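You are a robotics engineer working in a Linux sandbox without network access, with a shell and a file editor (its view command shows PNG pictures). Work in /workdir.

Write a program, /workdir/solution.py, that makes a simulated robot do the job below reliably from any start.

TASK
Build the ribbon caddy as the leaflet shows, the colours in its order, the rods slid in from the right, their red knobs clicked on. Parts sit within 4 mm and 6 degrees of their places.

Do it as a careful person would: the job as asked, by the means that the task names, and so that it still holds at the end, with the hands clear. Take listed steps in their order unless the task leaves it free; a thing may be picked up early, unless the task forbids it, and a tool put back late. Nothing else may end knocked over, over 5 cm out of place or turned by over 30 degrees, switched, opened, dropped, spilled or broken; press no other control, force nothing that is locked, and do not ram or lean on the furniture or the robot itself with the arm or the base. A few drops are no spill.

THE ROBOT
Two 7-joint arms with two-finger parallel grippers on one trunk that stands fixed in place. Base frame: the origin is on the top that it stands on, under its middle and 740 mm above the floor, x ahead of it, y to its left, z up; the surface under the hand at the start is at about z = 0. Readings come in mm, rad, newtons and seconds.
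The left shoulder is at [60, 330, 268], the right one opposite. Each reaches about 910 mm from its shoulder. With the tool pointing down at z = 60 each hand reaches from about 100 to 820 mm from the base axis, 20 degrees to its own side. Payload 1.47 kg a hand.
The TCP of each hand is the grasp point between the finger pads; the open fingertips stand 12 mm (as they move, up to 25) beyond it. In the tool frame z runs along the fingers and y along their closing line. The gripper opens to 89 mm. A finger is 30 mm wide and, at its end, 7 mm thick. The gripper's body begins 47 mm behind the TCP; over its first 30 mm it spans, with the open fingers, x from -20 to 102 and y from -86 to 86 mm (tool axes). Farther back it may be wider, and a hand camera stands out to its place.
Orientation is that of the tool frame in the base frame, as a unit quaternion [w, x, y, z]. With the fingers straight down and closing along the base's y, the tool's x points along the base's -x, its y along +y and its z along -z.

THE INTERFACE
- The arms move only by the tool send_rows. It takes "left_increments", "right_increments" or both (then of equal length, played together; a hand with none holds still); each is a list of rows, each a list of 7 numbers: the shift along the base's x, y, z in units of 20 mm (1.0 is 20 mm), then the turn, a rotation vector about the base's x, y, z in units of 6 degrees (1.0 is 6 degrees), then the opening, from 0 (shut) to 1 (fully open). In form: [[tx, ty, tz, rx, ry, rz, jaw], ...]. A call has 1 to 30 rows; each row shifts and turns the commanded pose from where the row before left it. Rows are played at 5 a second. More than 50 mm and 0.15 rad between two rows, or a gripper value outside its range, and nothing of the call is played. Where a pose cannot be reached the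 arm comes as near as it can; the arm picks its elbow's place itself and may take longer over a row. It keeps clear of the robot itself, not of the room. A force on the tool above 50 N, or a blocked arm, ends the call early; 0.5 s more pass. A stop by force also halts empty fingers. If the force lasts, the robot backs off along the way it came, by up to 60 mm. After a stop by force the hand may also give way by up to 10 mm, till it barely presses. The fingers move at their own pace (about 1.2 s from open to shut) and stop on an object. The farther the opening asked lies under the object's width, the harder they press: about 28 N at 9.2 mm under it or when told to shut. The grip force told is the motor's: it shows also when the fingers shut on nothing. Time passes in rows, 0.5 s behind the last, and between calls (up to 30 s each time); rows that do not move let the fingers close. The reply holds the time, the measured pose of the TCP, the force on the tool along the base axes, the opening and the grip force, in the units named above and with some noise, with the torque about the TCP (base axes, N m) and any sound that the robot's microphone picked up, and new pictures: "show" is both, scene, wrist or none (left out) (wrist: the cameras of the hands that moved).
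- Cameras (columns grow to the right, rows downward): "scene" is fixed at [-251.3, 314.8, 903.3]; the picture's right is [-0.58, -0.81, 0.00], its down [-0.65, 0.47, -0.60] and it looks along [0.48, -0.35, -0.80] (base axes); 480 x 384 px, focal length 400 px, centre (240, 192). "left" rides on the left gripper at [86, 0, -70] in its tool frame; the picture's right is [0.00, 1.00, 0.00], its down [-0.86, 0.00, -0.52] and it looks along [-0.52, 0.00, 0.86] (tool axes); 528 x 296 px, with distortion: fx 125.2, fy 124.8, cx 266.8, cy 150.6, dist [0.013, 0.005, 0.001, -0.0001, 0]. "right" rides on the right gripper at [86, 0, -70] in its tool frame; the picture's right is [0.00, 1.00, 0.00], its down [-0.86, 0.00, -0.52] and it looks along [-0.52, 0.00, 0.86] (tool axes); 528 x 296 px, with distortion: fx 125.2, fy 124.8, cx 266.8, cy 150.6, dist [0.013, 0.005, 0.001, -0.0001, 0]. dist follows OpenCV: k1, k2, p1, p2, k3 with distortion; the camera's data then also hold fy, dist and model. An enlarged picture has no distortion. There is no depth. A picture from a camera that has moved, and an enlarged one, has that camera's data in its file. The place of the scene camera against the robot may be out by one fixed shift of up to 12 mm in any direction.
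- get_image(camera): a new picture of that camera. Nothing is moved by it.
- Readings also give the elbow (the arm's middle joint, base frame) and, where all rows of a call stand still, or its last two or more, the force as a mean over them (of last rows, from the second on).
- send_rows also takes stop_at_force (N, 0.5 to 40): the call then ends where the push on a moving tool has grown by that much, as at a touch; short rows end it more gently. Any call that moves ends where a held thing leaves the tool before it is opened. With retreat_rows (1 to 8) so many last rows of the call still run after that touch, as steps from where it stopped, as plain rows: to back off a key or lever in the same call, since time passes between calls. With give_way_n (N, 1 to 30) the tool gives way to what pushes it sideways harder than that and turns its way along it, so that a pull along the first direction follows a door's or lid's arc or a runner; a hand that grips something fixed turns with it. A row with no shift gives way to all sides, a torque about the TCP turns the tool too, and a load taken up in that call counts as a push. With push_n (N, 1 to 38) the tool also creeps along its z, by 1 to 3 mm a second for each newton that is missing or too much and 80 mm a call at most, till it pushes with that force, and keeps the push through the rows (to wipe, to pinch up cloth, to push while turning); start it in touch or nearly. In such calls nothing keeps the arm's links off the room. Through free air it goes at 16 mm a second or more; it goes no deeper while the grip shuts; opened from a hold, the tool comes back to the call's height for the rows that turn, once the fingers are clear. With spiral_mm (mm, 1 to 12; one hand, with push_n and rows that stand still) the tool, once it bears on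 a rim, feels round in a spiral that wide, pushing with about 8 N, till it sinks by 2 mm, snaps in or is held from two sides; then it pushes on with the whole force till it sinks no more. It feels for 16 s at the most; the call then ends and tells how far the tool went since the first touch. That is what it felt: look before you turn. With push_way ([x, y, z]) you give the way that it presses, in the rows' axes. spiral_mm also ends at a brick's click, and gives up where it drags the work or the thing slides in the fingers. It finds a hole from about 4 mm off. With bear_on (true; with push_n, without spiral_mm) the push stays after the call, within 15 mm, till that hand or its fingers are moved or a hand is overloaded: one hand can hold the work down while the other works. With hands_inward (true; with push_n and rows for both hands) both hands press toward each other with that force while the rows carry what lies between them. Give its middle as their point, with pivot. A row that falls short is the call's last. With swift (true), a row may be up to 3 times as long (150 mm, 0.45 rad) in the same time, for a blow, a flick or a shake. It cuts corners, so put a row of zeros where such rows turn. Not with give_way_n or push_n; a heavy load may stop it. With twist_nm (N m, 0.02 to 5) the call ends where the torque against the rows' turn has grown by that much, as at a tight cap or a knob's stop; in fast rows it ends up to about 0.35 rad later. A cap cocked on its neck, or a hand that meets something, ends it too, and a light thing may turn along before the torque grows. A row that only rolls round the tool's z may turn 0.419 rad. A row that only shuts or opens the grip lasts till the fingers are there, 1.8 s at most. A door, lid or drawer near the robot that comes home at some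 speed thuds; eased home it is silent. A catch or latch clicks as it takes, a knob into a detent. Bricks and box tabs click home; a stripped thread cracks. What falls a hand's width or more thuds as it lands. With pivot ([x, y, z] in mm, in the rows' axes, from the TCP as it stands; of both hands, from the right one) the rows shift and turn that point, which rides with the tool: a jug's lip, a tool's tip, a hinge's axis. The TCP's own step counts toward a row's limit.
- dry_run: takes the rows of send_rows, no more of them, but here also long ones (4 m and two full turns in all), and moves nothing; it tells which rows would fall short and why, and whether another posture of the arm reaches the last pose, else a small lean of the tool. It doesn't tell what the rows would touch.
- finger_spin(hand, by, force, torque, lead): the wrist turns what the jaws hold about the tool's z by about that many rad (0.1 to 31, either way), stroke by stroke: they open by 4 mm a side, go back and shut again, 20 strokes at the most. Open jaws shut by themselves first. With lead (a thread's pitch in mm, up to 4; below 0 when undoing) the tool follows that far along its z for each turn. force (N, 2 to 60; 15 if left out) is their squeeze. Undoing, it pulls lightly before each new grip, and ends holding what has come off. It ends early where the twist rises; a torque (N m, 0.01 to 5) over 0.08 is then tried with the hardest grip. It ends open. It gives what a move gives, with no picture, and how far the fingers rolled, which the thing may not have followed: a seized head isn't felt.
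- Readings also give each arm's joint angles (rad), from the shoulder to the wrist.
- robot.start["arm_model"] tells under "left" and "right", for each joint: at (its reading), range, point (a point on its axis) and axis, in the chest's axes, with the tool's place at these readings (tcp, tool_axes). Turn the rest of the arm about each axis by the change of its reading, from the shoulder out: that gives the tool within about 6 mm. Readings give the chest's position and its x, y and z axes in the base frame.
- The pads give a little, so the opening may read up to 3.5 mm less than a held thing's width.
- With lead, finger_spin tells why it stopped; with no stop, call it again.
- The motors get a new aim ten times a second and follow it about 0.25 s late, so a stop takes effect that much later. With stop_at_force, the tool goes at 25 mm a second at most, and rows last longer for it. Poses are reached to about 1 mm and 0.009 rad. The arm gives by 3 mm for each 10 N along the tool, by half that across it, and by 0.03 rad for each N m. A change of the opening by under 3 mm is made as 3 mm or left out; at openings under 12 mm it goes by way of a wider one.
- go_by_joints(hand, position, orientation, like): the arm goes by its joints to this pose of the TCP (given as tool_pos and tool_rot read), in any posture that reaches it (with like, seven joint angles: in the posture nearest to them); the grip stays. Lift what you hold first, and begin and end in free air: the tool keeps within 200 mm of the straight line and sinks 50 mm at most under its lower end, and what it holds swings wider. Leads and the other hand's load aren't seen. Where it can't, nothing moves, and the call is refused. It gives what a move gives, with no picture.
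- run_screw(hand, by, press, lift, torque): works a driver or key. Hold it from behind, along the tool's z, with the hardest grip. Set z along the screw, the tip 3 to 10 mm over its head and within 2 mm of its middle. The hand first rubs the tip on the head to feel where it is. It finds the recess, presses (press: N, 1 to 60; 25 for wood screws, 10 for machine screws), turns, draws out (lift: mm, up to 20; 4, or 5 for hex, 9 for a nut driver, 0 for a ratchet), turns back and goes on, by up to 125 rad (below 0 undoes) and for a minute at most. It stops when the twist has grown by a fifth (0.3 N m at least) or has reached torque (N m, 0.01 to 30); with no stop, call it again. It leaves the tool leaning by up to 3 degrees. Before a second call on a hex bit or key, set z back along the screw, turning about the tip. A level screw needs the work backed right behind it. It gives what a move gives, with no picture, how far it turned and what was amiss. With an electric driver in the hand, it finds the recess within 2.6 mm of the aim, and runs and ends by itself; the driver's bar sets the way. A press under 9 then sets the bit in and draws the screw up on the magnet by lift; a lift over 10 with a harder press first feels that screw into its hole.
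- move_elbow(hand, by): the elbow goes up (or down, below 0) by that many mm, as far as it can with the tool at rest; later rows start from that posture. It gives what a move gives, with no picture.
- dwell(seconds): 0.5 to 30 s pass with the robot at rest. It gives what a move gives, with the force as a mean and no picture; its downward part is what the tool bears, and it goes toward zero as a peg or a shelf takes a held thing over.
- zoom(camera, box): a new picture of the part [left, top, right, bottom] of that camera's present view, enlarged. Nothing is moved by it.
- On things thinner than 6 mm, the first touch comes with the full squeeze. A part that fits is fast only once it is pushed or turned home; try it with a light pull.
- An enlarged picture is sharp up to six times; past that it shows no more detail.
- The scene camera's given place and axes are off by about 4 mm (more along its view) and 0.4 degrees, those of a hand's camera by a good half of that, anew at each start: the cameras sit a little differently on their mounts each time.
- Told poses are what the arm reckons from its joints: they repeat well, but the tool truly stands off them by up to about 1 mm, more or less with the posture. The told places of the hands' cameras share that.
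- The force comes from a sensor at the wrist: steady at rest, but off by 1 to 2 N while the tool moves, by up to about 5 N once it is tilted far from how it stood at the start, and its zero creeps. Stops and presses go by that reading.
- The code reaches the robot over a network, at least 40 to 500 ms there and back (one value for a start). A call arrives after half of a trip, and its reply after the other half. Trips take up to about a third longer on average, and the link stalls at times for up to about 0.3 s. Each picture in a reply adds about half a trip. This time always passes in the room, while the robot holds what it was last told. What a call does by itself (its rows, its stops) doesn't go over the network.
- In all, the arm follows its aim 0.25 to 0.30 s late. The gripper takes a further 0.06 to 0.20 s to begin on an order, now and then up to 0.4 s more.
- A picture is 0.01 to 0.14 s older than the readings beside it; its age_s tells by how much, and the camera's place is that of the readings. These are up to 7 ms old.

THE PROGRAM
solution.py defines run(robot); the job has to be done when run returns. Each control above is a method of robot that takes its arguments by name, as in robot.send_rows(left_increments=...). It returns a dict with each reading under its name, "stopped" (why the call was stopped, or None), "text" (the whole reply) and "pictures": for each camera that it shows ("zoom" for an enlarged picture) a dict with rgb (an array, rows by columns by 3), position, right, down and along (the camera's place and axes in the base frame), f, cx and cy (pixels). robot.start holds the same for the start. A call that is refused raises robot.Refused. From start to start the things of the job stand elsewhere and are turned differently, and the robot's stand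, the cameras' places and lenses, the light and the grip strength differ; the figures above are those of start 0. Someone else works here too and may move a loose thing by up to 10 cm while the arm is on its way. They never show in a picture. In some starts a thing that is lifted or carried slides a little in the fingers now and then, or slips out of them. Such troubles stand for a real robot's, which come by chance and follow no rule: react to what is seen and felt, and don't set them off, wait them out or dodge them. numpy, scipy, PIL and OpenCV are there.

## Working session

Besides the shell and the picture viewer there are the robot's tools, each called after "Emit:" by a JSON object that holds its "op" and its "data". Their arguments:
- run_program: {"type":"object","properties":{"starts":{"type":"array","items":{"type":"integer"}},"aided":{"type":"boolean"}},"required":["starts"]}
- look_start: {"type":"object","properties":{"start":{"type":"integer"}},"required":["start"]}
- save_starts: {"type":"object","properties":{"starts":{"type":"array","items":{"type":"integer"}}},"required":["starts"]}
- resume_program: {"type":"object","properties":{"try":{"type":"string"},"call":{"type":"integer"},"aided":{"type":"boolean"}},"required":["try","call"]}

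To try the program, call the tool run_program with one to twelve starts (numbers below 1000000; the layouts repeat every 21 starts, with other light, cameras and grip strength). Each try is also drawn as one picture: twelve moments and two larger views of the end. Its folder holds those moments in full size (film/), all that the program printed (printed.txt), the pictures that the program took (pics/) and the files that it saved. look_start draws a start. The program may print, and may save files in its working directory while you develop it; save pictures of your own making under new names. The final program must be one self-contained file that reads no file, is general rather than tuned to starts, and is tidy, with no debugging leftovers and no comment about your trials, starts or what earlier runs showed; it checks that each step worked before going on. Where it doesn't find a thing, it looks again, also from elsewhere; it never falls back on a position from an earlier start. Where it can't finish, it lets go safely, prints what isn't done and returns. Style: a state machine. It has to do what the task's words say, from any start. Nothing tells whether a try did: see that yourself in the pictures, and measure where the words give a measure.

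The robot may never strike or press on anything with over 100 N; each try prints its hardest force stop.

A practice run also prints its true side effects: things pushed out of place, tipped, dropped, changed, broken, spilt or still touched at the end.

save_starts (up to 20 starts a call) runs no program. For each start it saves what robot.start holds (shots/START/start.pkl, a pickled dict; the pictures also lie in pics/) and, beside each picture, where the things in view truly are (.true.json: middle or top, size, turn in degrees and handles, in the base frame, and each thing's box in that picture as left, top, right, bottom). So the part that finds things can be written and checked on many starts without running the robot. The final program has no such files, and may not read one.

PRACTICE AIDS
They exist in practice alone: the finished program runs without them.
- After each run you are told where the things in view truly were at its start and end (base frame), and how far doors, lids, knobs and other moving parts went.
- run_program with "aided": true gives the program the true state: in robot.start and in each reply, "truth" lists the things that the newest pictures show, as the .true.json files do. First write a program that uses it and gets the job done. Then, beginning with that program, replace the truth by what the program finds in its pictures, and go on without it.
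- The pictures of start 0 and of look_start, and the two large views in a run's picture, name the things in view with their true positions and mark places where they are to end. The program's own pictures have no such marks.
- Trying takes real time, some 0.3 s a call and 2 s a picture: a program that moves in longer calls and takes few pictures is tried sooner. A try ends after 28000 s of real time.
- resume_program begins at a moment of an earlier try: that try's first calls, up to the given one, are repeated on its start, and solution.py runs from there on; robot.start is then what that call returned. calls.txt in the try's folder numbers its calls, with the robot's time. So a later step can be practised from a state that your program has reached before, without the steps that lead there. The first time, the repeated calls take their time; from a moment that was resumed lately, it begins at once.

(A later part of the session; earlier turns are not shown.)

```bash
cd /workdir; cat /tmp/fa.txt; wc -l runs/029_*/log.txt; cut -c1-230 runs/029_start3/log.txt | grep -v "^\[" | head -150
```

```text
CHOOSE: the pink reel cannot be gripped as it lies
CHOOSE: the pink reel cannot be gripped as it lies
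CHOOSE: the pink reel cannot be gripped as it lies
CHOOSE: the pink reel cannot be gripped as it lies
CHOOSE: the pink reel cannot be gripped as it lies
CHOOSE: the pink reel cannot be gripped as it lies
CHOOSE: the pink reel cannot be gripped as it lies
CHOOSE: the pink reel cannot be gripped as it lies
CHOOSE: the pink reel cannot be gripped as it lies
Not done: pink reel, white reel, black reel, red reel, orange reel, yellow reel, green reel, teal reel, back rod, front rod, back knob, front knob, back bar, front bar.
layout 1 robot s 850 real 4606 base [305.  20.   0.] -90 missing ['pink reel', 'white reel', 'black reel', 'red reel', 'orange reel', 'yellow reel', 'green reel', 'teal reel', 'back rod', 'front rod', 'back knob', 'front knob', 'back bar', 'front bar']
   667 runs/029_start0/log.txt
   417 runs/029_start10/log.txt
   407 runs/029_start3/log.txt
   330 runs/029_start8/log.txt
  1821 total
   find base 14 0.67 [191. 128.  22.] s0
   cpu 6
   find end panel 14 0.96 [150. -57.  40.] s0 | 0.96 [ 164. -103.   40.] s0
   find end panel 14 0.96 [ 164. -103.   40.] s0 | 0.06 [ 708. -460.   40.] s0
   find blue reel 14 0.79 [239. 355.  31.] s0 | 0.04 [208. 365.  31.] s0
   find purple reel 14 0.81 [324. 341.  31.] s0 | 0.04 [326. 361.  31.] s0
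   find pink reel 14 0.79 [243. 443.  31.] s0 | 0.05 [242. 463.  31.] s0
   find white reel 14 0.85 [335. 427.  31.] s0 | 0.13 [710. 604.  31.] s0
   find red reel 14 0.83 [329. 384.  31.] s0 | 0.03 [301. 389.  31.] s0
   find orange reel 14 0.72 [241. 399.  31.] s0 | 0.06 [268. 406.  31.] s0
   find yellow reel 14 0.89 [319. 296.  31.] s0 | 0.06 [286. 292.  31.] s0
   find green reel 14 0.83 [245. 487.  31.] s0 | 0.03 [274. 493.  31.] s0
   find teal reel 14 0.83 [340. 471.  31.] s0 | 0.04 [366. 454.  31.] s0
   find rod 14 0.94 [ 448. -109.   17.] s0 | 0.91 [ 394. -122.   18.] s0
   find rod 14 0.91 [ 394. -122.   18.] s0
   find slotted bar 14 0.97 [453. 368.  12.] s0 | 0.94 [403. 299.  12.] s0
   find slotted bar 14 0.94 [403. 299.  12.] s0
   find knob 14 0.86 [ 264. -337.   11.] s0 | 0.76 [ 241. -206.   11.] s0
   find knob 14 0.76 [ 241. -206.   11.] s0
   find black reel 14 0.67 [237. 311.  31.] s0 | 0.47 [372. 391.  31.] s0
   cpu 53
   cpu 6
  PLAN base [191. 129.  22.] -> spot [245. 125.   0.] right grip 1 slant 0/0 [1.31 0.41 0.   2.06 0.   0.67 1.29] [ 1.26  0.32  0.    2.21  0.    0.61 -0.31]
   confirm base 1.00 fill 0.93 [ 0.82  1.23 -0.04  0.    0.   -0.05] d 1
   confirm base 1.00 fill 0.92 [-0.15  0.11  0.03  0.    0.    0.01] d 2
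   feel right 8 N short -0.0 off [ 0.38 -0.28  0.01 -0.11 -0.12  0.14] F [ 0.4 -0.2  0. ] w 61.9
   feel right 11 N short 11.4 off [  0.3   -0.14 -11.39  -0.28   0.11  -0.32] F [ 0.7  1.  -7.2] w 52.1
   confirm base 0.99 fill 0.99 [ 0.24  0.51 -0.04 -0.    0.    0.18] d 3
  PLAN end panel [150. -57.  40.] -> left panel [245. 234.  12.] left grip 2 slant 15/15 [1.24 0.07 0.   2.48 0.45 0.64 1.17] [ 0.89 -0.28  0.    2.86  2.65 -0.45  1.33]
   confirm end panel 1.00 fill 1.00 [-0.12 -0.18 -0.14  0.    0.    0.  ] d 4
   confirm end panel 0.99 fill 1.00 [-0.12 -0.2   0.    0.    0.   -0.04] d 5
   feel left 8 N short -0.2 off [-0.04 -0.29  0.22  0.14 -0.08  0.17] F [ 0.2 -1.1  0.4] w 27.9
   REFUSED go_by_joints it found no way there; nothing moved [ 0.77 -0.53  0.    2.67  2.89 -0.83  0.92]
   confirm base 1.00 fill 1.00 [-1.44  0.36 -0.06 -0.    0.    0.14] d 6
   feel left 6 N short 0.6 off [-0.19  0.43 -0.57  0.25  0.15 -0.04] F [0.  1.  0.2] w 12.0
   slide search cpu 5 [-0.64 -2.16  0.3   0.01  0.28 -0.35]
   measure base 1.00 [-0.38 -1.28  0.16 -0.11 -0.08 -0.03] part 0.91 fill 0.91 [-0.13  1.47  0.15  0.04  0.12  0.  ] rel [-106.52    1.6    45.1 ] d [7, 8]
   cpu 6
   feel left 5 N short 4.3 off [-0.7  -0.27 -4.26  0.04  0.07 -0.06] F [-0.4  1.   1.9] w 12.0
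   measure base 0.99 [-0.05  0.24 -0.04 -0.02 -0.06  0.06] part 1.00 fill 1.00 [-0.05  0.12 -1.25  0.51  0.03  0.22] rel [-109.     0.    10.9] d [9, 10]
   truth end panel [-1.24 -0.73  0.25] -180.0 0
  PLAN end panel [ 164. -103.   40.] -> right panel [246.  18.  12.] left grip 0 slant 0/0 [ 1.33  0.19  0.    2.33  0.    0.62 -1.52] [ 1.03 -0.06  0.    2.62  0.01  0.57 -2.11]
   confirm end panel 1.00 fill 1.00 [ 0.8   0.35 -0.05  0.   -0.    0.16] d 11
   confirm end panel 1.00 fill 1.00 [ 0.03 -0.04 -0.21  0.   -0.    0.03] d 12
   feel left 8 N short -0.8 off [-0.94 -0.25  0.75  0.11  0.02  0.03] F [ 0.3 -0.1  0.5] w 27.9
   confirm base 0.95 fill 0.92 [ 2.12 -0.73 -0.01 -0.    0.   -0.01] d 13
   feel left 6 N short -1.0 off [-0.2   0.05  1.03  0.09  0.31  0.09] F [ 0.3 -0.1  0. ] w 12.0
   measure base 0.95 [-2.17  0.05 -0.45  0.12  0.14 -0.09] part 0.98 fill 0.99 [-0.04 -1.94  1.9  -0.01  0.   -0.05] rel [109.15   1.    43.75] d [14, 15]
   feel left 5 N short 4.4 off [ 0.14 -0.04 -4.44 -0.04 -0.03 -0.01] F [-0.4 -0.4  0.7] w 12.0
   measure base 0.98 [-0.12 -0.18  0.1   0.02 -0.03 -0.03] part 1.00 fill 0.99 [-0.22 -0.56  0.53 -0.14 -0.07 -0.13] rel [108.91  -0.31  12.36] d [16, 17]
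   truth end panel [ 0.61 -0.82  0.29] 0.0 0
  PLAN blue reel [239. 355.  31.] -> blue reel [283. 203.  51.] left grip 1 slant 15/15 [-0.59  0.08  0.    2.69 -2.74 -0.57  0.58] [ 0.66 -0.27  0.    2.84 -0.3   0.75  2.48]
   confirm blue reel 0.89 fill 0.98 [ 0.04 -0.12  0.01 -0.   -0.   -0.38] d 18
   confirm blue reel 0.86 fill 0.97 [-0.6  -0.11  0.07 -0.   -0.   -0.05] d 19
   feel left 8 N short 0.5 off [-0.43 -0.87 -0.54 -0.07 -0.13  0.01] F [-0.3  0.1  1. ] w 63.6
   REFUSED go_by_joints it found no way there; nothing moved [ 0.26 -0.42  0.01  2.68 -1.1   0.43  1.84]
   confirm base 1.00 fill 0.93 [ 0.69  0.51 -0.04  0.    0.    0.07] d 20
   feel left 6 N short -0.1 off [ 0.4  -0.3   0.22 -0.11  0.11 -0.13] F [ 0.6 -0.4  0.7] w 54.0
   measure base 1.00 [-0.28 -0.32  0.2   0.    0.03 -0.02] part 0.96 fill 0.98 [-0.01  0.05 -0.01 -0.01 -0.02  0.05] rel [-76.79  37.95  88.91] d [21, 22]
   feel left 5 N short 4.8 off [ 1.35  0.22 -4.63 -0.1  -0.08 -0.2 ] F [ 0.4 -0.5  1.7] w 54.0
   measure base 0.99 [ 0.04  0.1  -0.07  0.   -0.   -0.02] part 0.90 fill 0.95 [-0.09  0.26  0.11  0.02  0.46  0.18] rel [-76.14  39.13  51.17] d [23, 24]
   truth satin ribbon reel [0.1  0.47 0.25] -174.0 90
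  PLAN purple reel [324. 341.  31.] -> purple reel [283. 165.  51.] left grip 0 slant 0/0 [-0.04 -0.27  0.    2.97  0.    0.44  1.41] [ 0.64 -0.31  0.    2.92 -0.    0.53  2.21]
   confirm purple reel 0.83 fill 0.99 [-0.52 -0.22  0.01  0.   -0.    0.05] d 25
   confirm purple reel 0.98 fill 0.99 [-0.01 -0.04  0.03  0.   -0.   -0.11] d 26
   feel left 8 N short -0.0 off [ 1.08 -0.21 -0.02 -0.   -0.   -0.13] F [ 0.2 -0.4  0.7] w 63.6
   confirm base 0.99 fill 0.93 [-0.18  0.03 -0.1  -0.    0.    0.03] d 27
   feel left 6 N short -0.3 off [0.78 0.06 0.32 0.01 0.16 0.07] F [ 0.4 -0.3  0.2] w 53.5
   measure base 1.00 [ 0.34 -0.11  0.37 -0.01  0.01  0.  ] part 0.97 fill 0.97 [ 0.03 -0.04  0.02 -0.    0.05  0.07] rel [-39.15  39.6   88.94] d [28, 29]
   feel left 5 N short 5.3 off [ 0.15  0.19 -5.34  0.16  0.26 -0.17] F [ 0.2 -0.2  1.4] w 53.5
   measure base 0.97 [-0.31 -0.05 -0.29  0.01 -0.   -0.05] part 0.90 fill 0.98 [-0.19  0.    0.24 -0.02  0.25  0.2 ] rel [-37.91  39.03  51.53] d [30, 31]
   truth satin ribbon reel [0.05 0.33 0.27] 21.0 90
  PLAN pink reel [243. 443.  31.] -> pink reel [283. 127.  51.] left grip 0 slant 15/0 [-1.08 -0.11  0.    2.89 -2.37 -0.34 -0.28] [ 0.74 -0.22  0.    2.84 -0.    0.52 -0.83]
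   confirm pink reel 0.66 fill 0.72 [-0.9   0.43  0.03 -0.    0.   -0.23] d 32
   confirm pink reel 0.81 fill 0.47 [-0.13 -0.02  0.03 -0.   -0.   -0.22] d 33
   feel left 8 N short -0.3 off [-0.55 -0.39  0.31 -0.06 -0.49  0.11] F [0.6 0.9 0.9] w 63.6
   REFUSED go_by_joints it found no way there; nothing moved [ 0.15 -0.48 -0.    2.74 -0.94  0.34 -0.47]
   confirm base 0.98 fill 0.96 [ 0.34 -0.36 -0.17 -0.    0.    0.  ] d 34
   feel left 6 N short -0.1 off [-0.48 -0.56  0.07 -0.13  0.15 -0.07] F [0.3 0.  0.3] w 53.5
   measure base 0.98 [ 0.19 -0.04  0.02 -0.01 -0.04 -0.03] part 0.94 fill 0.99 [ 0.08  0.08  0.07  0.    0.12 -0.08] rel [-0.56 40.77 89.75] d [35, 36]
   feel left 5 N short 4.0 off [ 0.06  0.1  -3.96 -0.19 -0.2  -0.03] F [1.  0.  1.2] w 53.5
   measure base 0.98 [-0.34  0.04 -0.    0.01  0.02  0.02] part 0.96 fill 0.99 [ 0.05  0.24  1.   -0.    0.62 -0.33] rel [ 0.38 39.2  52.  ] d [37, 38]
   truth satin ribbon reel [ 0.23 -0.49  0.43] 180.0 90
  PLAN white reel [335. 427.  31.] -> white reel [283.  88.  51.] left grip 0 slant 0/0 [-0.34 -0.17  0.    2.88  0.    0.43 -2.03] [ 0.83 -0.13  0.    2.75  0.    0.52 -0.74]
   confirm white reel 0.63 fill 0.70 [ 0.89  0.09  0.05  0.   -0.   -0.02] d 39
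   confirm white reel 0.81 fill 0.68 [ 0.16  0.35  0.06  0.    0.   -0.01] d 40
   feel left 8 N short 0.0 off [ 0.33 -0.16 -0.02 -0.16  0.01 -0.27] F [ 0.4 -0.1  0.4] w 64.5
   confirm base 0.99 fill 0.94 [-0.16 -0.13 -0.15 -0.   -0.   -0.1 ] d 41
   feel left 6 N short 0.2 off [ 0.2  -0.22 -0.25 -0.26  0.25 -0.31] F [0.1 0.  0.5] w 53.5
   measure base 1.00 [0.21 0.15 0.07 0.   0.   0.03] part 0.94 fill 0.99 [ 0.07  0.03  0.07 -0.01  0.06  0.03] rel [39.16 39.41 89.89] d [42, 43]
   feel left 5 N short 5.9 off [ 0.26 -0.88 -5.88 -0.12  0.13  0.05] F [-0.1  0.3  1.1] w 53.5
   measure base 0.98 [-0.33 -0.02  0.04 -0.    0.    0.04] part 0.95 fill 0.99 [-0.35 -0.05  1.06  0.02  0.12 -0.08] rel [38.   38.94 52.02] d [44, 45]
   truth satin ribbon reel [0.11 0.27 0.45] -2.0 90
  PLAN black reel [237. 311.  31.] -> black reel [283.  51.  51.] left grip 1 slant 15/15 [ 0.6   0.05  0.    2.73  2.7  -0.55 -0.62] [ 0.89 -0.12  0.    2.8   0.57  0.31 -1.21]
   confirm black reel 0.89 fill 0.91 [ 0.05 -1.5   0.05 -0.    0.   -0.27] d 46
   confirm black reel 0.77 fill 0.93 [ 0.05 -0.39  0.1  -0.    0.   -0.02] d 47
   feel left 8 N short 0.3 off [ 0.06  0.65 -0.28  0.08  0.2  -0.17] F [1.  0.  0.9] w 63.6
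   REFUSED go_by_joints it found no way there; nothing moved [ 0.7  -0.34 -0.01  2.68  1.57 -0.13 -0.92]
   REFUSED go_by_joints it found no way there; nothing moved [ 0.82 -0.42  0.    2.73  0.29  0.65 -0.97]
   confirm base 0.99 fill 0.95 [ 0.02 -0.08 -0.12  0.    0.    0.07] d 48
   feel left 6 N short -0.2 off [ 0.56  0.05  0.38  0.05 -0.1   0.06] F [0.2 0.5 0.5] w 54.0
   measure base 1.00 [ 0.26 -0.06  0.16 -0.    0.04 -0.1 ] part 0.96 fill 0.98 [ 0.04 -0.09  0.06  0.    0.03  0.04] rel [77.25 38.09 89.33] d [49, 50]
   feel left 5 N short 4.7 off [ 1.2   0.04 -4.58 -0.06  0.01 -0.13] F [0.1 1.1 1.8] w 54.0
   measure base 0.99 [ 0.02  0.04  0.08 -0.   -0.03  0.08] part 0.89 fill 0.73 [ 0.25  0.34 -0.33 -0.02  2.05  0.64] rel [76.32 39.18 50.55] d [51, 52]
   truth satin ribbon reel [ 1.   -0.47  0.34] 3.0 90
  PLAN red reel [329. 384.  31.] -> red reel [204. 202.  51.] left grip 1 slant 15/15 [-0.1  -0.25  0.    2.95 -0.61  0.46  1.91] [ 0.16 -0.19  0.    2.87 -2.57 -0.49  1.23]
   confirm red reel 0.94 fill 0.90 [ 0.13 -0.47  0.03 -0.   -0.   -0.34] d 53
   confirm red reel 0.84 fill 0.78 [ 0.04 -0.13  0.07  0.   -0.    0.05] d 54
   feel left 8 N short 0.1 off [ 0.43  0.02 -0.    0.07  0.14  0.14] F [ 1.  -0.3  0.8] w 63.6
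   REFUSED go_by_joints it found no way there; nothing moved [ 0.29 -0.46  0.    2.73 -2.8  -0.83  1.64]
   confirm base 1.00 fill 0.89 [0.24 0.45 0.04 0.   0.   0.01] d 55
   feel left 6 N short 0.3 off [ 0.14 -0.63 -0.24  0.05  0.04  0.54] F [0.2 0.2 0.6] w 54.0
   measure base 0.86 [ 0.01 -0.31  0.29 -0.01 -0.01 -0.04] part 0.94 fill 0.99 [ 0.04 -0.06  0.01 -0.    0.12 -0.06] rel [-75.3  -39.34  88.94] d [56, 57]
   feel left 5 N short 4.9 off [ 1.55 -0.25 -4.62 -0.02  0.27  0.29] F [-0.6  0.2  1.8] w 54.0
   measure base 1.00 [ 0.59  0.27 -0.23  0.01 -0.02  0.01] part 0.92 fill 0.99 [ 0.74 -0.03  0.21  0.02 -0.46 -0.2 ] rel [-75.84 -39.28  51.47] d [58, 59]
   truth satin ribbon reel [0.24 0.68 0.29] -3.0 90
  PLAN orange reel [241. 399.  31.] -> orange reel [205. 163.  51.] left grip 1 slant 15/15 [ 0.2  -0.02  0.    2.8   2.55 -0.48 -0.86] [ 0.39 -0.15  0.    2.8  -2.56 -0.45  1.44]
   confirm orange reel 0.83 fill 0.98 [-0.08 -3.94  0.05 -0.   -0.   -1.04] d 60
   confirm orange reel 0.81 fill 0.92 [-0.06  0.23  0.03  0.   -0.    0.04] d 61
   feel left 8 N short -0.9 off [-0.38 -0.07  0.84  0.01  0.19 -0.02] F [ 1.2 -0.8  0.6] w 63.6
   confirm base 0.99 fill 0.90 [-0.42  0.41  0.11  0.    0.    0.07] d 62
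   feel left 6 N short 0.3 off [ 0.54 -0.13 -0.17  0.1  -0.11  0.1 ] F [0.1 0.5 0.8] w 54.0
   slide search cpu 4 [ 1.16 -0.05 -1.3  -0.    1.32 -0.06]
   measure base 0.86 [-0.22 -0.58 -0.11 -0.02  0.02 -0.12] part 0.87 fill 0.91 [-0.01 -0.01 -0.01  0.    0.02 -0.03] rel [-35.76 -38.78  87.96] d [63, 64]
   feel left 5 N short 3.8 off [ 1.22 -0.11 -3.58 -0.44  0.3  -0.02] F [-0.3  0.   1.1] w 54.0
   measure base 1.00 [ 0.12  0.21  0.12  0.02 -0.03  0.04] part 0.96 fill 0.95 [ 1.03  0.15  0.73 -0.08 -0.12 -0.05] rel [-37.09 -39.01  51.65] d [65, 66]
   truth satin ribbon reel [ 0.05 -0.84  0.16] 180.0 90
  PLAN yellow reel [319. 296.  31.] -> yellow reel [205. 126.  51.] right grip 0 slant 0/0 [ 1.18  0.95  0.    1.17  0.    1.03 -0.27] [ 1.26  0.29  0.    2.2  -0.    0.65 -0.31]
   confirm yellow reel 0.86 fill 0.99 [-1.84 -1.71  0.05 -0.   -0.   -0.33] d 67
   confirm yellow reel 0.82 fill 0.99 [-0.11 -0.25  0.09  0.    0.    0.14] d 68
   feel right 8 N short 0.7 off [ 0.57 -0.01 -0.71  0.34  0.3  -0.37] F [ 0.3 -0.3  0.1] w 63.6
   confirm base 0.98 fill 0.86 [ 1.21  1.38 -0.04 -0.   -0.   -0.04] d 69
   feel right 6 N short 0.4 off [ 1.05  0.53 -0.38 -0.   -0.11 -0.21] F [ 0.2 -0.5 -0.1] w 53.5
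   measure base 0.98 [ 0.14  0.25  0.08 -0.02  0.03  0.1 ] part 0.98 fill 0.97 [ 0.17 -0.12  0.12 -0.    0.24  0.06] rel [ -2.72 -39.03  89.87] d [70, 71]
   feel right 5 N short 5.0 off [-0.08 -0.17 -4.97 -0.   -0.16  0.02] F [ 0.2 -1.   0.7] w 53.5
   measure base 0.98 [ 0.09 -0.06 -0.03  0.    0.01 -0.11] part 0.89 fill 0.98 [ 0.37 -0.28  0.75 -0.05  0.3  -0.04] rel [  0.36 -39.21  51.78] d [72, 73]
   truth satin ribbon reel [-1.69  1.59  0.12] 0.0 90
  PLAN green reel [245. 487.  31.] -> green reel [207.  86.  51.] left grip 0 slant 0/0 [-0.7  -0.36  0.    3.04  0.    0.45  0.83] [ 1.03 -0.28  0.    2.9   0.    0.53 -0.54]
   confirm green reel 0.77 fill 0.98 [ 0.14  5.03  0.01  0.    0.   -0.74] d 74
   confirm green reel 0.78 fill 0.99 [ 0.23 -0.24  0.04 -0.    0.    0.13] d 75
   feel left 8 N short 0.3 off [ 0.05 -0.04 -0.35 -0.   -0.16  0.29] F [ 0.4 -0.1  0.5] w 63.6
   confirm base 0.99 fill 0.92 [-2.28 -1.61 -0.15 -0.    0.    0.14] d 76
   feel left 6 N short -0.2 off [-0.54 -0.74  0.17 -0.   -0.15  0.13] F [0.6 0.  0.1] w 53.5
   slide search cpu 4 [ 0.18 -0.26 -0.84 -0.    0.81 -0.05]
   measure base 1.00 [ 0.18 -0.21  0.15 -0.01 -0.01 -0.15] part 0.84 fill 0.94 [-0.05 -0.03 -0.05 -0.   -0.04 -0.04] rel [ 39.67 -36.73  87.94] d [77, 78]
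   feel left 5 N short 3.9 off [ 0.39  0.21 -3.93 -0.09  0.13 -0.03] F [0.4 0.3 1.4] w 53.5
   measure base 0.97 [-0.05  0.09 -0.1  -0.   -0.01  0.09] part 0.88 fill 0.98 [ 1.01  0.15  0.19 -0.   -0.39  0.02] rel [ 39.01 -39.    51.28] d [79, 80]
   truth satin ribbon reel [-0.13 -1.51  0.22] 180.0 90
  PLAN teal reel [340. 471.  31.] -> teal reel [205.  51.  51.] left grip 0 slant 0/0 [-0.47 -0.1   0.    2.81  0.    0.44  0.98] [ 1.09 -0.17  0.    2.79  0.    0.52 -0.48]
   confirm teal reel 0.84 fill 0.99 [ 0.07 -1.15  0.02  0.   -0.    0.48] d 81
```

View /workdir/runs/029_start3/film.png

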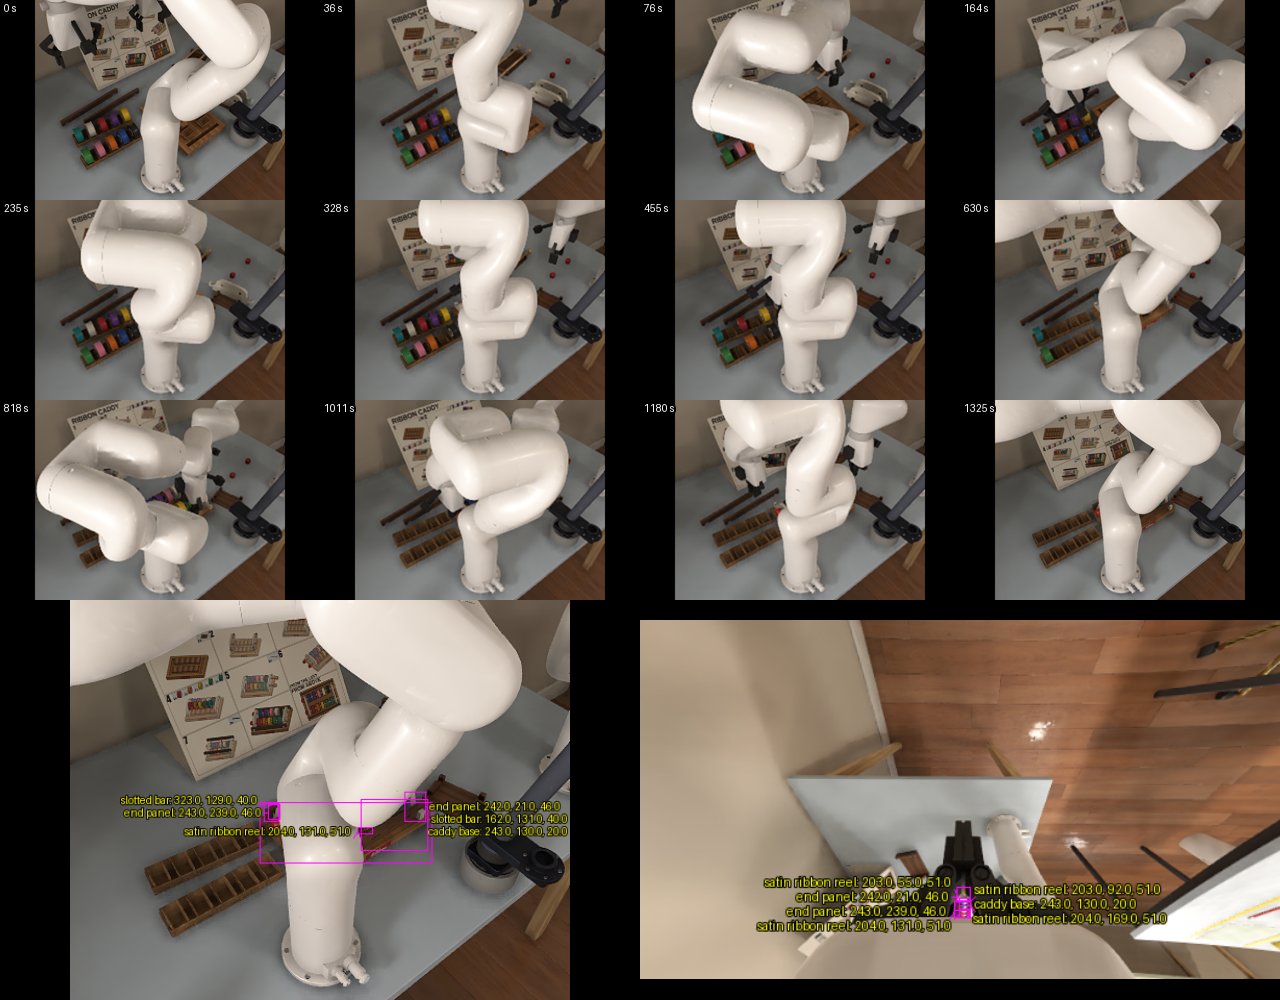

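```bash
cd /workdir && for s in 0 3 8 10; do ls -l --time-style=full-iso runs/029_start$s/d001.jpg runs/029_start$s/log.txt | awk '{print $7,$9}'; ls runs/029_start$s/pics | wc -l; done; cut -c1-200 runs/029_start3/log.txt | awk '/PLAN rod/{f=1} f' | grep -v "confirm\|truth"
```

```text
05:15:20.475566289 runs/029_start0/d001.jpg
06:13:25.343409788 runs/029_start0/log.txt
866
05:14:40.435568087 runs/029_start3/d001.jpg
05:41:36.207495525 runs/029_start3/log.txt
322
05:15:00.812706603 runs/029_start8/d001.jpg
06:23:55.547381486 runs/029_start8/log.txt
522
05:15:12.731814778 runs/029_start10/d001.jpg
05:45:47.211484252 runs/029_start10/log.txt
358
  PLAN rod [ 394. -122.   18.] -> back rod [282.  17.  52.] right grip 2 slant 0/0 [ 0.22  0.1   0.    2.6   0.    0.44 -1.59] [ 0.98  0.06  0.    2.51  0.    0.57 -0.58]
[432 740s] APPROACH
[438 750s] GRASP
   feel right 8 N short -0.5 off [-0.14 -0.1   0.5  -0.16 -0.02  0.29] F [ 0.2 -0.4  0.1] w 37.6
[442 759s] CARRY
[445 765s] ALIGN
   feel right 6 N short -0.9 off [-0.04 -0.35  0.9  -0.1  -0.07  0.34] F [ 0.2 -0.4 -0.2] w 23.5
   measure base 0.88 [ 0.3   0.23  0.18  0.   -0.    0.13] part 1.00 fill 0.93 [ 0.3  -0.06 -0.11  0.    0.07 -0.11] rel [374.6   40.13  51.08] d [91, 92, 93]
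[453 776s] SLIDE_ROD
[466 800s] PUSH_ROD
   feel right 5 N short 0.1 off [ 0.06  0.06 -0.08  0.   -0.    0.35] F [ 0.1 -0.3  0. ] w 0.0
[475 823s] VERIFY
   measure base 1.00 [-0.74 -0.66 -0.96  0.07  0.01 -0.02] part 1.00 fill 0.98 [-0.24 -1.05  1.67 -0.01 -0.72 -0.45] rel [115.47  38.72  55.09] d [94, 95]
[477 823s] CHOOSE
  PLAN rod [ 448. -109.   17.] -> front rod [203.  15.  52.] right grip 0 slant 0/15 [0.22 0.24 0.   2.4  0.   0.5  1.56] [0.55 0.04 0.5  2.53 0.31 0.73 2.38]
[477 823s] APPROACH
[482 832s] GRASP
   feel right 8 N short 0.2 off [-0.4   0.15 -0.21  0.13 -0.39  0.07] F [ 0.2 -0.5  0.1] w 38.0
[486 841s] CARRY
[487 843s] ALIGN
   feel right 6 N short -1.1 off [ 0.48 -0.33  1.05  0.1  -0.14  0.27] F [ 0.4 -0.4 -0.5] w 23.5
   slide search cpu 6 [ 1.91 -1.66  2.86 -0.01 -0.48 -0.6 ]
   measure base 0.91 [-0.46  0.02  0.85 -0.03 -0.06 -0.08] part 0.95 fill 0.71 [-0.46 -0.03 -0.29 -0.    0.22 -0.  ] rel [378.65 -41.48  53.01] d [99, 100, 101]
   cpu 7
[494 850s] SLIDE_ROD
[507 881s] PUSH_ROD
   feel right 5 N short -0.2 off [ 0.06  0.    0.17 -0.16  0.    0.35] F [ 0.4 -0.3  0. ] w 0.0
[516 901s] VERIFY
   measure base 0.99 [-0.29 -0.57 -0.4  -0.03  0.07  0.05] part 1.00 fill 0.98 [ 0.11 -0.61  1.31  0.01 -0.57 -0.26] rel [115.3  -39.18  54.32] d [102, 103]
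[518 901s] CHOOSE
  PLAN knob [ 241. -206.   11.] -> back knob [283. 245.  52.] left grip 7 slant 45/45 [ 1.23  0.6   0.    2.41 -0.05 -0.65  0.01] [-0.36 -0.19  0.    2.92  0.91  0.99  0.46]
[518 901s] APPROACH
[528 919s] GRASP
   feel left 8 N short 0.1 off [ 0.03  0.99 -0.15 -0.1  -0.09  0.16] F [-0.8  1.7  2.1] w 37.6
[532 928s] CARRY
[534 932s] ALIGN
   feel left 6 N short 0.6 off [-0.28  0.18 -0.6   0.19 -0.22 -0.15] F [-0.6  1.2  2.1] w 23.5
   slide search cpu 8 [ 1.69  1.46  0.74  0.01 -0.05 -0.08]
   measure base 0.89 [-0.32  0.12  0.4   0.02  0.01 -0.12] part 0.98 fill 0.74 [-0.3   0.15 -0.    0.01 -0.05  0.01] rel [-152.33   40.02   53.54] d [107, 108, 109, 110]
   cpu 10
[544 946s] FIT_KNOB
   feel right 5 N short 0.4 off [-0.11  0.2  -0.37  0.32 -0.   -0.06] F [ 0.4 -0.4  0. ] w 0.0
   feel right 4 N short -0.1 off [-0.11 -0.29 -0.06  0.32 -0.   -0.06] F [ 0.3 -0.3  0. ] w 0.0
   feel left 10 N short 1.1 off [ 0.55  1.17 -0.95 -0.59  0.14  0.37] F [-1.2  7.   1.8] w 23.5
[559 986s] CLICK_KNOB
   feel right 5 N short 0.8 off [-0.    0.6  -0.77  0.32  0.16  0.1 ] F [ 0.3 -0.4  0.1] w 0.0
   feel left 5 N short -0.1 off [-0.16 -0.26  0.05  0.   -0.    0.1 ] F [0.5 0.2 0.5] w 0.0
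   feel right 4 N short 0.2 off [ 0.19 -0.29  0.24 -0.24 -0.08 -0.38] F [ 0.4 -0.6  0.1] w 0.0
   TEXT 574 send_rows  ['heard: snap']
[580 1026s] VERIFY
   measure base 1.00 [-1.27 -0.12 -0.44  0.02 -0.06  0.14] part 1.00 fill 0.99 [-2.56 -0.38 -0.81  0.02 -0.15 -0.42] rel [-116.14   39.04   52.25] d [111, 112]
[582 1026s] CHOOSE
  PLAN knob [ 264. -337.   11.] -> front knob [206. 244.  52.] left grip 6 slant 60/33 [ 1.1   0.84  0.    1.65  1.76  0.76 -2.38] [-0.44  0.22  0.    2.68 -2.61 -0.77 -2.43]
[582 1026s] APPROACH
[591 1044s] GRASP
   feel left 8 N short 0.1 off [-0.52 -0.02 -0.64 -0.25 -0.08 -0.15] F [-1.  -0.7  2.7] w 38.0
[595 1054s] CARRY
   REFUSED go_by_joints it found no way there; nothing moved [-0.   -0.15  0.    2.44 -1.84 -0.2  -2.27]
[603 1068s] ALIGN
   feel left 6 N short -0.3 off [-0.19 -0.2   0.57 -0.02  0.03 -0.12] F [-0.4 -0.5  0.8] w 23.5
   slide search cpu 8 [ 1.46  0.37  0.66 -0.02 -0.09 -0.04]
   measure base 0.94 [-0.74 -0.12  0.05 -0.04  0.01  0.01] part 0.94 fill 0.87 [-0.61  0.15  0.08 -0.01 -0.05 -0.1 ] rel [-150.54  -39.17   52.54] d [116, 117, 118, 119]
   cpu 10
[613 1081s] FIT_KNOB
   feel right 5 N short 0.0 off [ 0.62  0.04 -0.05 -0.08 -0.08 -0.09] F [ 0.5 -0.5  0.4] w 0.0
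   feel right 4 N short -0.3 off [-0.28  0.02  0.24 -0.16  0.    0.4 ] F [ 0.3 -0.6  0.1] w 0.0
   feel left 10 N short 1.8 off [ 1.27  0.98 -1.33 -0.19  0.13  0.12] F [-0.5  5.2  1. ] w 23.5
[628 1121s] CLICK_KNOB
   feel right 5 N short 0.3 off [-0.18  0.44 -0.25 -0.08 -0.08 -0.09] F [ 0.4 -0.5  0.3] w 0.0
   feel left 5 N short -0.4 off [-0.2   0.04  0.39  0.   -0.    0.07] F [0.6 0.2 0.5] w 0.0
   feel right 4 N short 0.5 off [ 0.51 -0.38  0.54 -0.16  0.    0.4 ] F [ 0.6 -0.8  0.3] w 0.0
   TEXT 646 send_rows  ['heard: snap']
[653 1170s] VERIFY
   measure base 0.99 [-1.07 -0.4  -0.12 -0.01  0.01 -0.04] part 1.00 fill 1.00 [-1.79 -0.94 -0.45 -0.01 -0.04 -0.18] rel [-115.71  -39.63   52.14] d [120, 121]
[655 1170s] CHOOSE
  PLAN slotted bar [403. 299.  12.] -> back bar [324. 129.  28.] left grip 15 slant 0/0 [ 0.14  0.01  0.    2.69  0.    0.45 -1.35] [ 0.7  -0.1   0.    2.69  0.    0.55 -0.88]
[655 1170s] APPROACH
[662 1180s] GRASP
   feel left 8 N short -0.0 off [-0.03 -0.35  0.01  0.25 -0.07  0.02] F [0.4 0.1 0.3] w 23.9
[666 1190s] CARRY
[667 1192s] ALIGN
   feel left 6 N short 0.7 off [ 0.02  0.13 -0.68  0.2   0.47  0.34] F [ 0.8 -0.1  0.2] w 10.1
   slide search cpu 4 [ 0.98 -0.14  2.68  0.18  0.16  0.08]
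   measure base 0.95 [-0.64 -1.47  0.24  0.04  0.04 -0.33] part 0.88 fill 0.60 [-1.3  -0.06 -1.53  0.13  0.03  0.07] rel [ 0.31 80.84 74.23] d [125, 126]
   cpu 6
[674 1204s] LOWER
   feel left 5 N short 11.1 off [  0.11  -0.14 -11.14   0.13  -0.01   0.36] F [0.4 0.  0.1] w 10.1
   TEXT 680 send_rows  ['the left tool went since the first touch: [-1.7, 0.5, -0.3]']
[683 1240s] VERIFY
   measure base 0.95 [-0.24 -1.44 -0.17 -0.   -0.01 -0.19] part 0.98 fill 0.94 [ 1.09 -0.91  0.25  0.97  0.3   0.17] rel [ 1.07 80.53 28.43] d [127, 128]
[685 1240s] CHOOSE
  PLAN slotted bar [453. 368.  12.] -> front bar [162. 130.  28.] left grip 15 slant 0/0 [-0.05  0.13  0.    2.52  0.    0.49 -1.51] [ 1.14 -0.5   0.    3.03 -0.    0.6  -0.44]
[685 1240s] APPROACH
[690 1246s] GRASP
   feel left 8 N short 0.9 off [ 1.24 -0.92 -0.93  0.01 -0.16 -0.18] F [0.7 0.3 0.2] w 23.9
[694 1255s] CARRY
[698 1264s] ALIGN
   feel left 6 N short 0.0 off [-0.27 -0.33 -0.04 -0.03  0.01  0.03] F [0.7 0.2 0. ] w 10.1
   slide search cpu 6 [ 3.05 -0.07  0.07 -0.06  0.15  0.15]
   measure base 0.97 [-1.69 -0.98  0.12 -0.01 -0.01  0.07] part 0.84 fill 0.47 [-2.17 -0.1   0.57 -0.08 -0.    0.05] rel [  1.54 -80.89  73.5 ] d [132, 133]
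   cpu 7
[706 1274s] LOWER
   feel left 5 N short 17.0 off [  0.12  -0.11 -17.05   0.24   0.1    0.05] F [ 0.7 -0.6 -0.1] w 10.1
   TEXT 712 send_rows stopped in row 10 (left hand): it sank and bears again, or is held from two sides; the commanded pose is now the measured one ['the left tool went since the first touch: [-1.5, -
[715 1300s] VERIFY
   measure base 0.98 [-0.18 -0.58  0.1  -0.    0.    0.37] part 0.77 fill 0.75 [ 1.83 -0.82  0.05  0.16 -0.52  0.37] rel [  1.5  -80.25  27.94] d [134, 135]
[717 1300s] CHOOSE
[717 1300s] INSPECT
   measure base 0.99 [-0.86  2.08  0.02 -0.   -0.   -0.12] part 0.93 fill 0.91 [-0.62  2.12 -0.89 -0.03  0.08 -0.13] rel [-108.76   -0.19   11.09] d [136, 137]
   measure base 0.98 [-0.22  0.27 -0.05 -0.    0.    0.01] part 0.90 fill 0.84 [ 1.04 -0.02 -0.71 -0.29 -0.7  -0.09] rel [110.26  -0.32  11.34] d [138, 139]
   measure base 0.96 [-0.16 -0.24 -0.04 -0.    0.   -0.  ] part 0.89 fill 0.96 [ 0.67  0.15 -0.29  0.   -0.25  0.39] rel [-75.17  39.38  50.75] d [140, 141]
   measure base 0.96 [ 0.01  0.26  0.02  0.    0.   -0.01] part 0.92 fill 0.95 [-0.36  0.34  0.08 -0.07  0.05  0.1 ] rel [-38.38  39.07  51.06] d [142, 143]
   measure base 0.96 [ 0.01  0.09 -0.   -0.   -0.   -0.01] part 0.90 fill 0.99 [ 0.13  0.13  0.03 -0.05  0.1   0.01] rel [ 0.12 39.04 51.03] d [144, 145]
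   measure base 0.96 [ 0.01 -0.08  0.01  0.   -0.   -0.01] part 0.92 fill 0.96 [ 1.21 -0.25 -0.02 -0.05  0.11 -0.02] rel [39.2  38.83 50.97] d [146, 147]
   measure base 0.96 [ 0.01  0.41  0.05  0.   -0.   -0.  ] part 0.90 fill 0.95 [ 1.17  0.47 -0.36 -0.   -0.01 -0.34] rel [77.17 39.05 50.59] d [148, 149]
   measure base 0.96 [-0.06 -0.25 -0.03 -0.    0.   -0.01] part 0.93 fill 0.96 [ 1.4  -0.49 -0.32 -0.06  0.11 -0.41] rel [-74.55 -39.24  50.71] d [150, 151]
   measure base 0.96 [ 0.05 -0.01  0.02  0.   -0.   -0.  ] part 0.92 fill 0.94 [-0.34 -0.16  0.01  0.    0.11 -0.13] rel [-38.39 -39.15  51.  ] d [152, 153]
   measure base 0.96 [ 0.02  0.08  0.01  0.   -0.   -0.  ] part 0.91 fill 0.98 [-0.12 -0.04 -0.01 -0.01  0.23 -0.02] rel [ -0.14 -39.12  50.98] d [154, 155]
   measure base 0.96 [-0.04 -0.04 -0.02 -0.    0.   -0.  ] part 0.78 fill 0.94 [ 1.4  -0.43  0.07 -0.04  0.35  0.57] rel [ 39.45 -39.39  51.09] d [156, 157]
   measure base 0.96 [ 0.03 -0.17  0.04  0.   -0.   -0.01] part 0.84 fill 0.97 [ 0.31 -0.49 -0.01  0.03 -0.19  0.46] rel [ 76.29 -39.31  50.95] d [158, 159]
   measure base 0.96 [ 0.    0.08  0.01  0.    0.   -0.  ] part 0.87 fill 0.77 [ 1.35 -0.43 -1.31  0.13  0.66 -0.02] rel [116.35 -39.5   51.18] d [160, 161]
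   measure base 0.97 [-0.02 -0.04  0.01  0.   -0.    0.  ] part 0.86 fill 0.78 [ 1.62  0.27 -1.72 -0.01  0.73  0.18] rel [116.65  39.31  50.77] d [162, 163]
   measure base 0.96 [ 0.01  0.12 -0.02 -0.    0.   -0.01] part 1.00 fill 0.87 [-0.52 -0.93  0.07 -0.08 -0.32 -0.44] rel [-115.53  -40.07   52.59] d [164, 165]
   measure base 0.95 [ 0.01  0.03 -0.01 -0.    0.   -0.01] part 1.00 fill 0.92 [-0.85 -0.39  0.05  0.05  0.    0.33] rel [-115.87   38.56   52.56] d [166, 167]
   measure base 0.95 [-0.07 -0.17  0.01 -0.    0.    0.01] part 0.44 fill 0.50 [-0.03 -0.95 -0.31 -0.27 -0.08  0.12] rel [  0.02 -80.78  27.67] d [168, 169]
   measure base 0.79 [ 0.19 -1.06 -0.06 -0.01 -0.01  0.1 ] part 0.64 fill 0.81 [-2.26 -0.78 -0.26 -0.88 -1.65 -0.48] rel [-2.31 80.28 27.81] d [170, 171]
   cpu 5
[723 1309s] FINISH
END 728 1325.4 missing []
```

```bash
cd /workdir && cut -c1-220 runs/029_start0/log.txt | awk '/PLAN blue/{f=1} /PLAN red/{f=0} f' | grep -v "^\[.*\(CHOOSE\|APPROACH\|GRASP\|CARRY\)\|cpu [0-9]*$"
```

```text
  PLAN blue reel [122.  44.  31.] -> blue reel [343. -55.  51.] right grip 9 slant 0/0 [ 1.41  0.04  0.    2.58 -0.    0.53  1.29] [ 0.77  0.02  0.    2.51 -0.    0.61  0.77]
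   confirm blue reel 0.96 fill 1.00 [ 0.1   1.18  0.08 -0.   -0.   -0.32] d 18
   confirm blue reel 0.94 fill 0.99 [-0.02 -0.65  0.21  0.   -0.   -0.13] d 19
   feel right 8 N short 0.0 off [ 0.28  0.15 -0.03 -0.01  0.11  0.03] F [ 0.1  0.3 -0.1] w 30.0
[172 324s] ALIGN
   confirm base 0.94 fill 0.97 [-0.91 -1.93 -0.26 -0.    0.   -0.4 ] d 20
   feel right 6 N short 0.9 off [ 0.81  0.74 -0.9   0.15  0.48  0.06] F [-0.2  0.2 -0.3] w 21.8
   measure base 0.92 [-0.27 -1.11 -0.44  0.05  0.02  0.07] part 0.87 fill 0.92 [-0.03 -0.1  -0.41  3.36  0.08 -0.01] rel [-74.77  44.95  89.69] d [21, 22]
[176 329s] LOWER
   feel right 5 N short 9.9 off [ 1.63 -0.16 -9.78  0.04 -0.07  0.38] F [ 1.5 -1.3  0.7] w 21.8
   TEXT 182 send_rows stopped in row 10 (right hand): it sank and bears again, or is held from two sides; the commanded pose is now the measured one ['the right tool went since the first touch: [1.7, -0.3, -1.6]']
  !! LOWER the blue reel stopped 4 mm short
[183 352s] RECOVER
[185 356s] ALIGN
   confirm base 0.92 fill 0.99 [1.54 0.71 0.15 0.   0.   0.03] d 23
   feel right 6 N short -0.3 off [0.05 0.16 0.34 0.15 0.16 0.39] F [-0.2 -0.2  0. ] w 21.8
   measure base 0.91 [-0.44 -0.17  0.6  -0.06  0.03 -0.03] part 0.97 fill 0.92 [ 0.03 -0.09  0.08 -3.39  0.02  0.07] rel [-77.15  38.75  88.84] d [24, 25]
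  !! ALIGN the blue reel has slid in the fingers
[189 360s] RECOVER
[191 365s] ALIGN
   confirm base 0.94 fill 0.99 [-0.05 -0.14 -0.18 -0.   -0.    0.13] d 26
   feel right 6 N short 0.8 off [-1.52 -0.28 -0.81  0.2  -0.16  0.15] F [0.  0.1 0. ] w 21.8
   measure base 0.86 [-0.09 -0.58 -0.22  0.03  0.01 -0.07] part 0.95 fill 0.90 [-0.03 -1.14 -1.24 -1.89  0.09  0.03] rel [-75.97  37.89  89.57] d [27, 28]
[195 368s] LOWER
   feel right 5 N short 9.8 off [-0.32  0.08 -9.82  0.18 -0.24  0.1 ] F [0.6 0.1 0.5] w 21.8
   TEXT 201 send_rows stopped in row 10 (right hand): it sank and bears again, or is held from two sides; the commanded pose is now the measured one ['the right tool went since the first touch: [3.2, -1.1, -2.1]']
[204 393s] VERIFY
   measure base 0.93 [-0.55 -1.16 -0.54  0.09 -0.03  0.15] part 0.91 fill 0.97 [ 0.75  1.8   1.51 -0.05 -0.38  0.7 ] rel [-74.56  42.24  53.03] d [29, 30]
   measure base 1.00 [ 0.64  3.72  0.97 -0.11 -0.07  0.11] part 0.96 fill 0.99 [ 1.23  3.59  1.91  0.02 -0.02  0.2 ] rel [-75.28  38.91  52.1 ] d [31, 32]
   truth satin ribbon reel [ 0.98 -1.61 -0.36] 179.0 90
  PLAN purple reel [296. 107.  31.] -> purple reel [342. -92.  51.] right grip 0 slant 0/0 [ 1.08  0.38  0.    2.14 -0.    0.62 -0.01] [ 0.7  -0.01  0.    2.61 -0.    0.54 -0.88]
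   confirm purple reel 0.80 fill 0.99 [ 1.61 -1.13  0.12  0.    0.   -1.13] d 33
   confirm purple reel 0.88 fill 0.98 [ 0.03  0.11  0.24 -0.   -0.    0.19] d 34
   feel right 8 N short 0.4 off [ 0.36 -0.31 -0.41  0.26  0.02  0.11] F [-0.1 -0.3  0. ] w 64.4
[222 418s] ALIGN
   confirm base 0.99 fill 0.91 [ 1.15  0.03  0.44  0.   -0.    0.02] d 35
   feel right 6 N short -0.4 off [ 0.77  0.22  0.36 -0.33 -0.12 -0.  ] F [-0.1  0.  -0.3] w 53.4
   measure base 1.00 [-0.05  0.46  0.57 -0.02  0.11 -0.13] part 0.97 fill 0.98 [ 0.06 -0.01  0.05  0.    0.03 -0.08] rel [-42.26  38.67  90.31] d [36, 37]
[226 422s] LOWER
   feel right 5 N short 5.5 off [-0.52  0.33 -5.54  0.05 -0.09  0.  ] F [-0.6  0.   0.3] w 53.4
[233 435s] VERIFY
   measure base 0.97 [-0.03 -0.37 -0.33  0.01 -0.01  0.13] part 0.94 fill 0.98 [ 0.87 -0.47  0.89 -0.01  0.6  -0.07] rel [-36.99  39.    52.23] d [38, 39]
   truth satin ribbon reel [ 0.58 -0.49 -1.14] 166.0 90
  PLAN pink reel [112. 130.  31.] -> pink reel [ 343. -132.   52.] right grip 0 slant 15/0 [ 1.54  0.29  0.    2.29 -0.49  0.57  0.27] [ 0.61 -0.08  0.    2.69  0.    0.53 -0.97]
   confirm pink reel 0.79 fill 0.99 [ 0.6   0.42  0.14 -0.    0.   -0.27] d 40
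   confirm pink reel 0.83 fill 0.99 [0.56 0.31 0.28 0.   0.   0.1 ] d 41
   feel right 8 N short 0.7 off [-1.29  0.48 -0.69 -0.06  0.04 -0.02] F [ 0.5 -0.5 -0.3] w 63.6
[245 459s] ALIGN
   confirm base 0.99 fill 0.89 [-0.08  0.33  0.29 -0.   -0.    0.02] d 42
   feel right 6 N short 1.0 off [ 0.43 -0.52 -0.96  0.28  0.06  0.11] F [-0.1  0.  -0.2] w 53.4
   measure base 0.99 [-0.03  0.01 -0.04 -0.01 -0.01 -0.17] part 0.99 fill 1.00 [ 0.13 -0.1   0.1   0.    0.13 -0.08] rel [-3.24 39.23 94.36] d [43, 44]
  !! ALIGN the pink reel has slid in the fingers
[249 462s] RECOVER
[251 466s] ALIGN
   confirm base 1.00 fill 0.90 [ 0.19 -0.    0.21 -0.   -0.    0.14] d 45
   feel right 6 N short 1.1 off [-0.01 -0.15 -1.07  0.04  0.11  0.08] F [-0.2  0.1 -0.4] w 53.4
   measure base 1.00 [-0.03  0.21 -0.22  0.    0.   -0.1 ] part 1.00 fill 1.00 [-0.01 -0.03 -0.   -0.   -0.04 -0.06] rel [ 0.19 38.88 90.01] d [46, 47]
[255 470s] LOWER
   feel right 5 N short 5.8 off [ 0.17  0.32 -5.8  -0.04 -0.31 -0.27] F [-0.2  0.1  0.6] w 53.4
[262 483s] VERIFY
   measure base 0.97 [-0.24 -0.25 -0.1   0.    0.01  0.09] part 0.95 fill 0.97 [-0.21 -0.15  1.36 -0.13  0.07  0.13] rel [ 0.08 39.1  52.46] d [48, 49]
   truth satin ribbon reel [ 0.99  0.33 -1.26] -179.0 90
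  PLAN white reel [339. 185.  32.] -> white reel [ 343. -169.   52.] right grip 0 slant 0/0 [ 1.07  0.62  0.    1.74 -0.    0.78  0.  ] [ 0.52 -0.14  0.    2.76  0.    0.53 -1.06]
   confirm white reel 0.71 fill 0.97 [ 1.8  -1.74  0.13  0.    0.   -0.42] d 50
   confirm white reel 0.76 fill 0.98 [ 0.13 -0.23  0.18 -0.    0.   -0.55] d 51
   feel right 8 N short 0.4 off [-0.13  0.45 -0.42  0.41 -0.03 -0.03] F [-0.1 -0.1  0.1] w 64.4
[274 504s] ALIGN
   confirm base 1.00 fill 0.93 [ 0.32 -0.12  0.28  0.    0.   -0.  ] d 52
   feel right 6 N short -1.1 off [ 0.2  -0.33  1.11 -0.29 -0.    0.08] F [ 0.2  0.1 -0.3] w 53.8
   measure base 0.97 [-0.03  0.32 -0.04 -0.   -0.04  0.03] part 0.96 fill 1.00 [ 0.06  0.    0.05 -0.    0.07  0.16] rel [36.05 38.53 90.  ] d [53, 54]
[278 508s] LOWER
   feel right 5 N short 6.7 off [-0.06  0.86 -6.73 -0.07 -0.17 -0.03] F [-0.7 -0.3  0.7] w 53.8
[285 521s] VERIFY
   measure base 1.00 [ 0.14  0.11 -0.46  0.02  0.02  0.04] part 0.93 fill 0.96 [-0.29 -0.14  1.15 -0.05 -0.08 -0.15] rel [37.58 38.74 52.6 ] d [55, 56]
   truth satin ribbon reel [ 0.35  0.69 -1.04] 1.0 90
  PLAN black reel [128.   0.  31.] -> black reel [ 344. -208.   52.] right grip 9 slant 15/0 [ 1.24 -0.    0.    2.61  0.38  0.69  0.82] [ 0.41 -0.25  0.    2.8   0.    0.59  0.4 ]
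   confirm black reel 0.86 fill 0.90 [-0.09  0.65  0.25  0.    0.   -0.84] d 57
   confirm black reel 0.87 fill 0.92 [-0.14 -0.51  0.17 -0.   -0.    0.29] d 58
   feel right 8 N short 0.5 off [ 0.27  1.25 -0.54 -0.1  -0.08  0.17] F [0.2 0.3 0.2] w 29.6
[297 542s] ALIGN
   confirm base 0.88 fill 0.84 [-0.46 -2.31 -0.3   0.    0.   -0.1 ] d 59
   feel right 6 N short 0.2 off [-0.37 -0.15 -0.2   0.08 -0.01  0.12] F [ 0.1 -0.1  0. ] w 21.8
   slide search cpu 3 [ 0.97  1.73  4.08 -8.6   0.14 -0.22]
   measure base 0.80 [ 0.42 -1.55 -0.84  0.04 -0.02  0.03] part 0.85 fill 0.96 [-0.    0.33  0.61  0.42  0.1  -0.02] rel [76.82 44.78 94.91] d [60, 61]
  !! ALIGN the black reel has slid in the fingers
[301 546s] RECOVER
[303 556s] SET_DOWN
   feel right 5 N short 18.0 off [ -6.78   0.05 -16.72   0.12  -0.04   0.01] F [-0.3 -0.3  1.3] w 21.8
   confirm black reel 0.66 fill 0.86 [ 0.06  4.51  0.02 -0.    0.    0.  ] d 62
  PLAN black reel [240. 265.  27.] -> black reel [ 340. -208.   51.] right grip 0 slant 15/0 [1.27 0.61 0.   1.86 0.19 0.43 1.1 ] [ 0.41 -0.2   0.    2.83 -0.    0.52  1.98]
   confirm black reel 0.86 fill 0.90 [-1.68  2.15  0.16 -0.   -0.   -0.09] d 63
   confirm black reel 0.87 fill 0.94 [-0.16  0.01  0.28  0.   -0.   -0.03] d 64
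   feel right 8 N short -0.1 off [ 0.08  0.12  0.07  0.06  0.1  -0.01] F [-0.1  0.   0.3] w 64.4
[318 585s] ALIGN
   confirm base 0.94 fill 0.88 [-4.23  3.27  0.48  0.    0.    0.17] d 65
   feel right 6 N short 0.4 off [-0.18 -0.54 -0.39  0.06  0.01  0.04] F [-0.1 -0.3  0.4] w 53.4
   measure base 0.98 [ 1.02  0.92  1.09 -0.05 -0.05 -0.03] part 0.99 fill 0.98 [ 0.09  0.04  0.06  0.01  0.12 -0.07] rel [80.56 35.57 89.59] d [66, 67]
[322 589s] LOWER
   feel right 5 N short 18.4 off [  0.84  -0.27 -18.4    0.44  -0.04   0.23] F [ 0.2 -0.2  0.1] w 53.4
   TEXT 328 send_rows stopped in row 10 (right hand): it sank and bears again, or is held from two sides; the commanded pose is now the measured one ['the right tool went since the first touch: [0.1, -0.5, -12.3]']
[331 606s] VERIFY
   measure base 0.96 [-0.51  0.01 -0.06 -0.01  0.   -0.09] part 0.89 fill 0.74 [ 1.73  0.1  -0.18  0.14  1.98  0.4 ] rel [78.17 39.21 50.89] d [68, 69]
   truth satin ribbon reel [-0.28 -3.12 -1.48] -179.0 90
```

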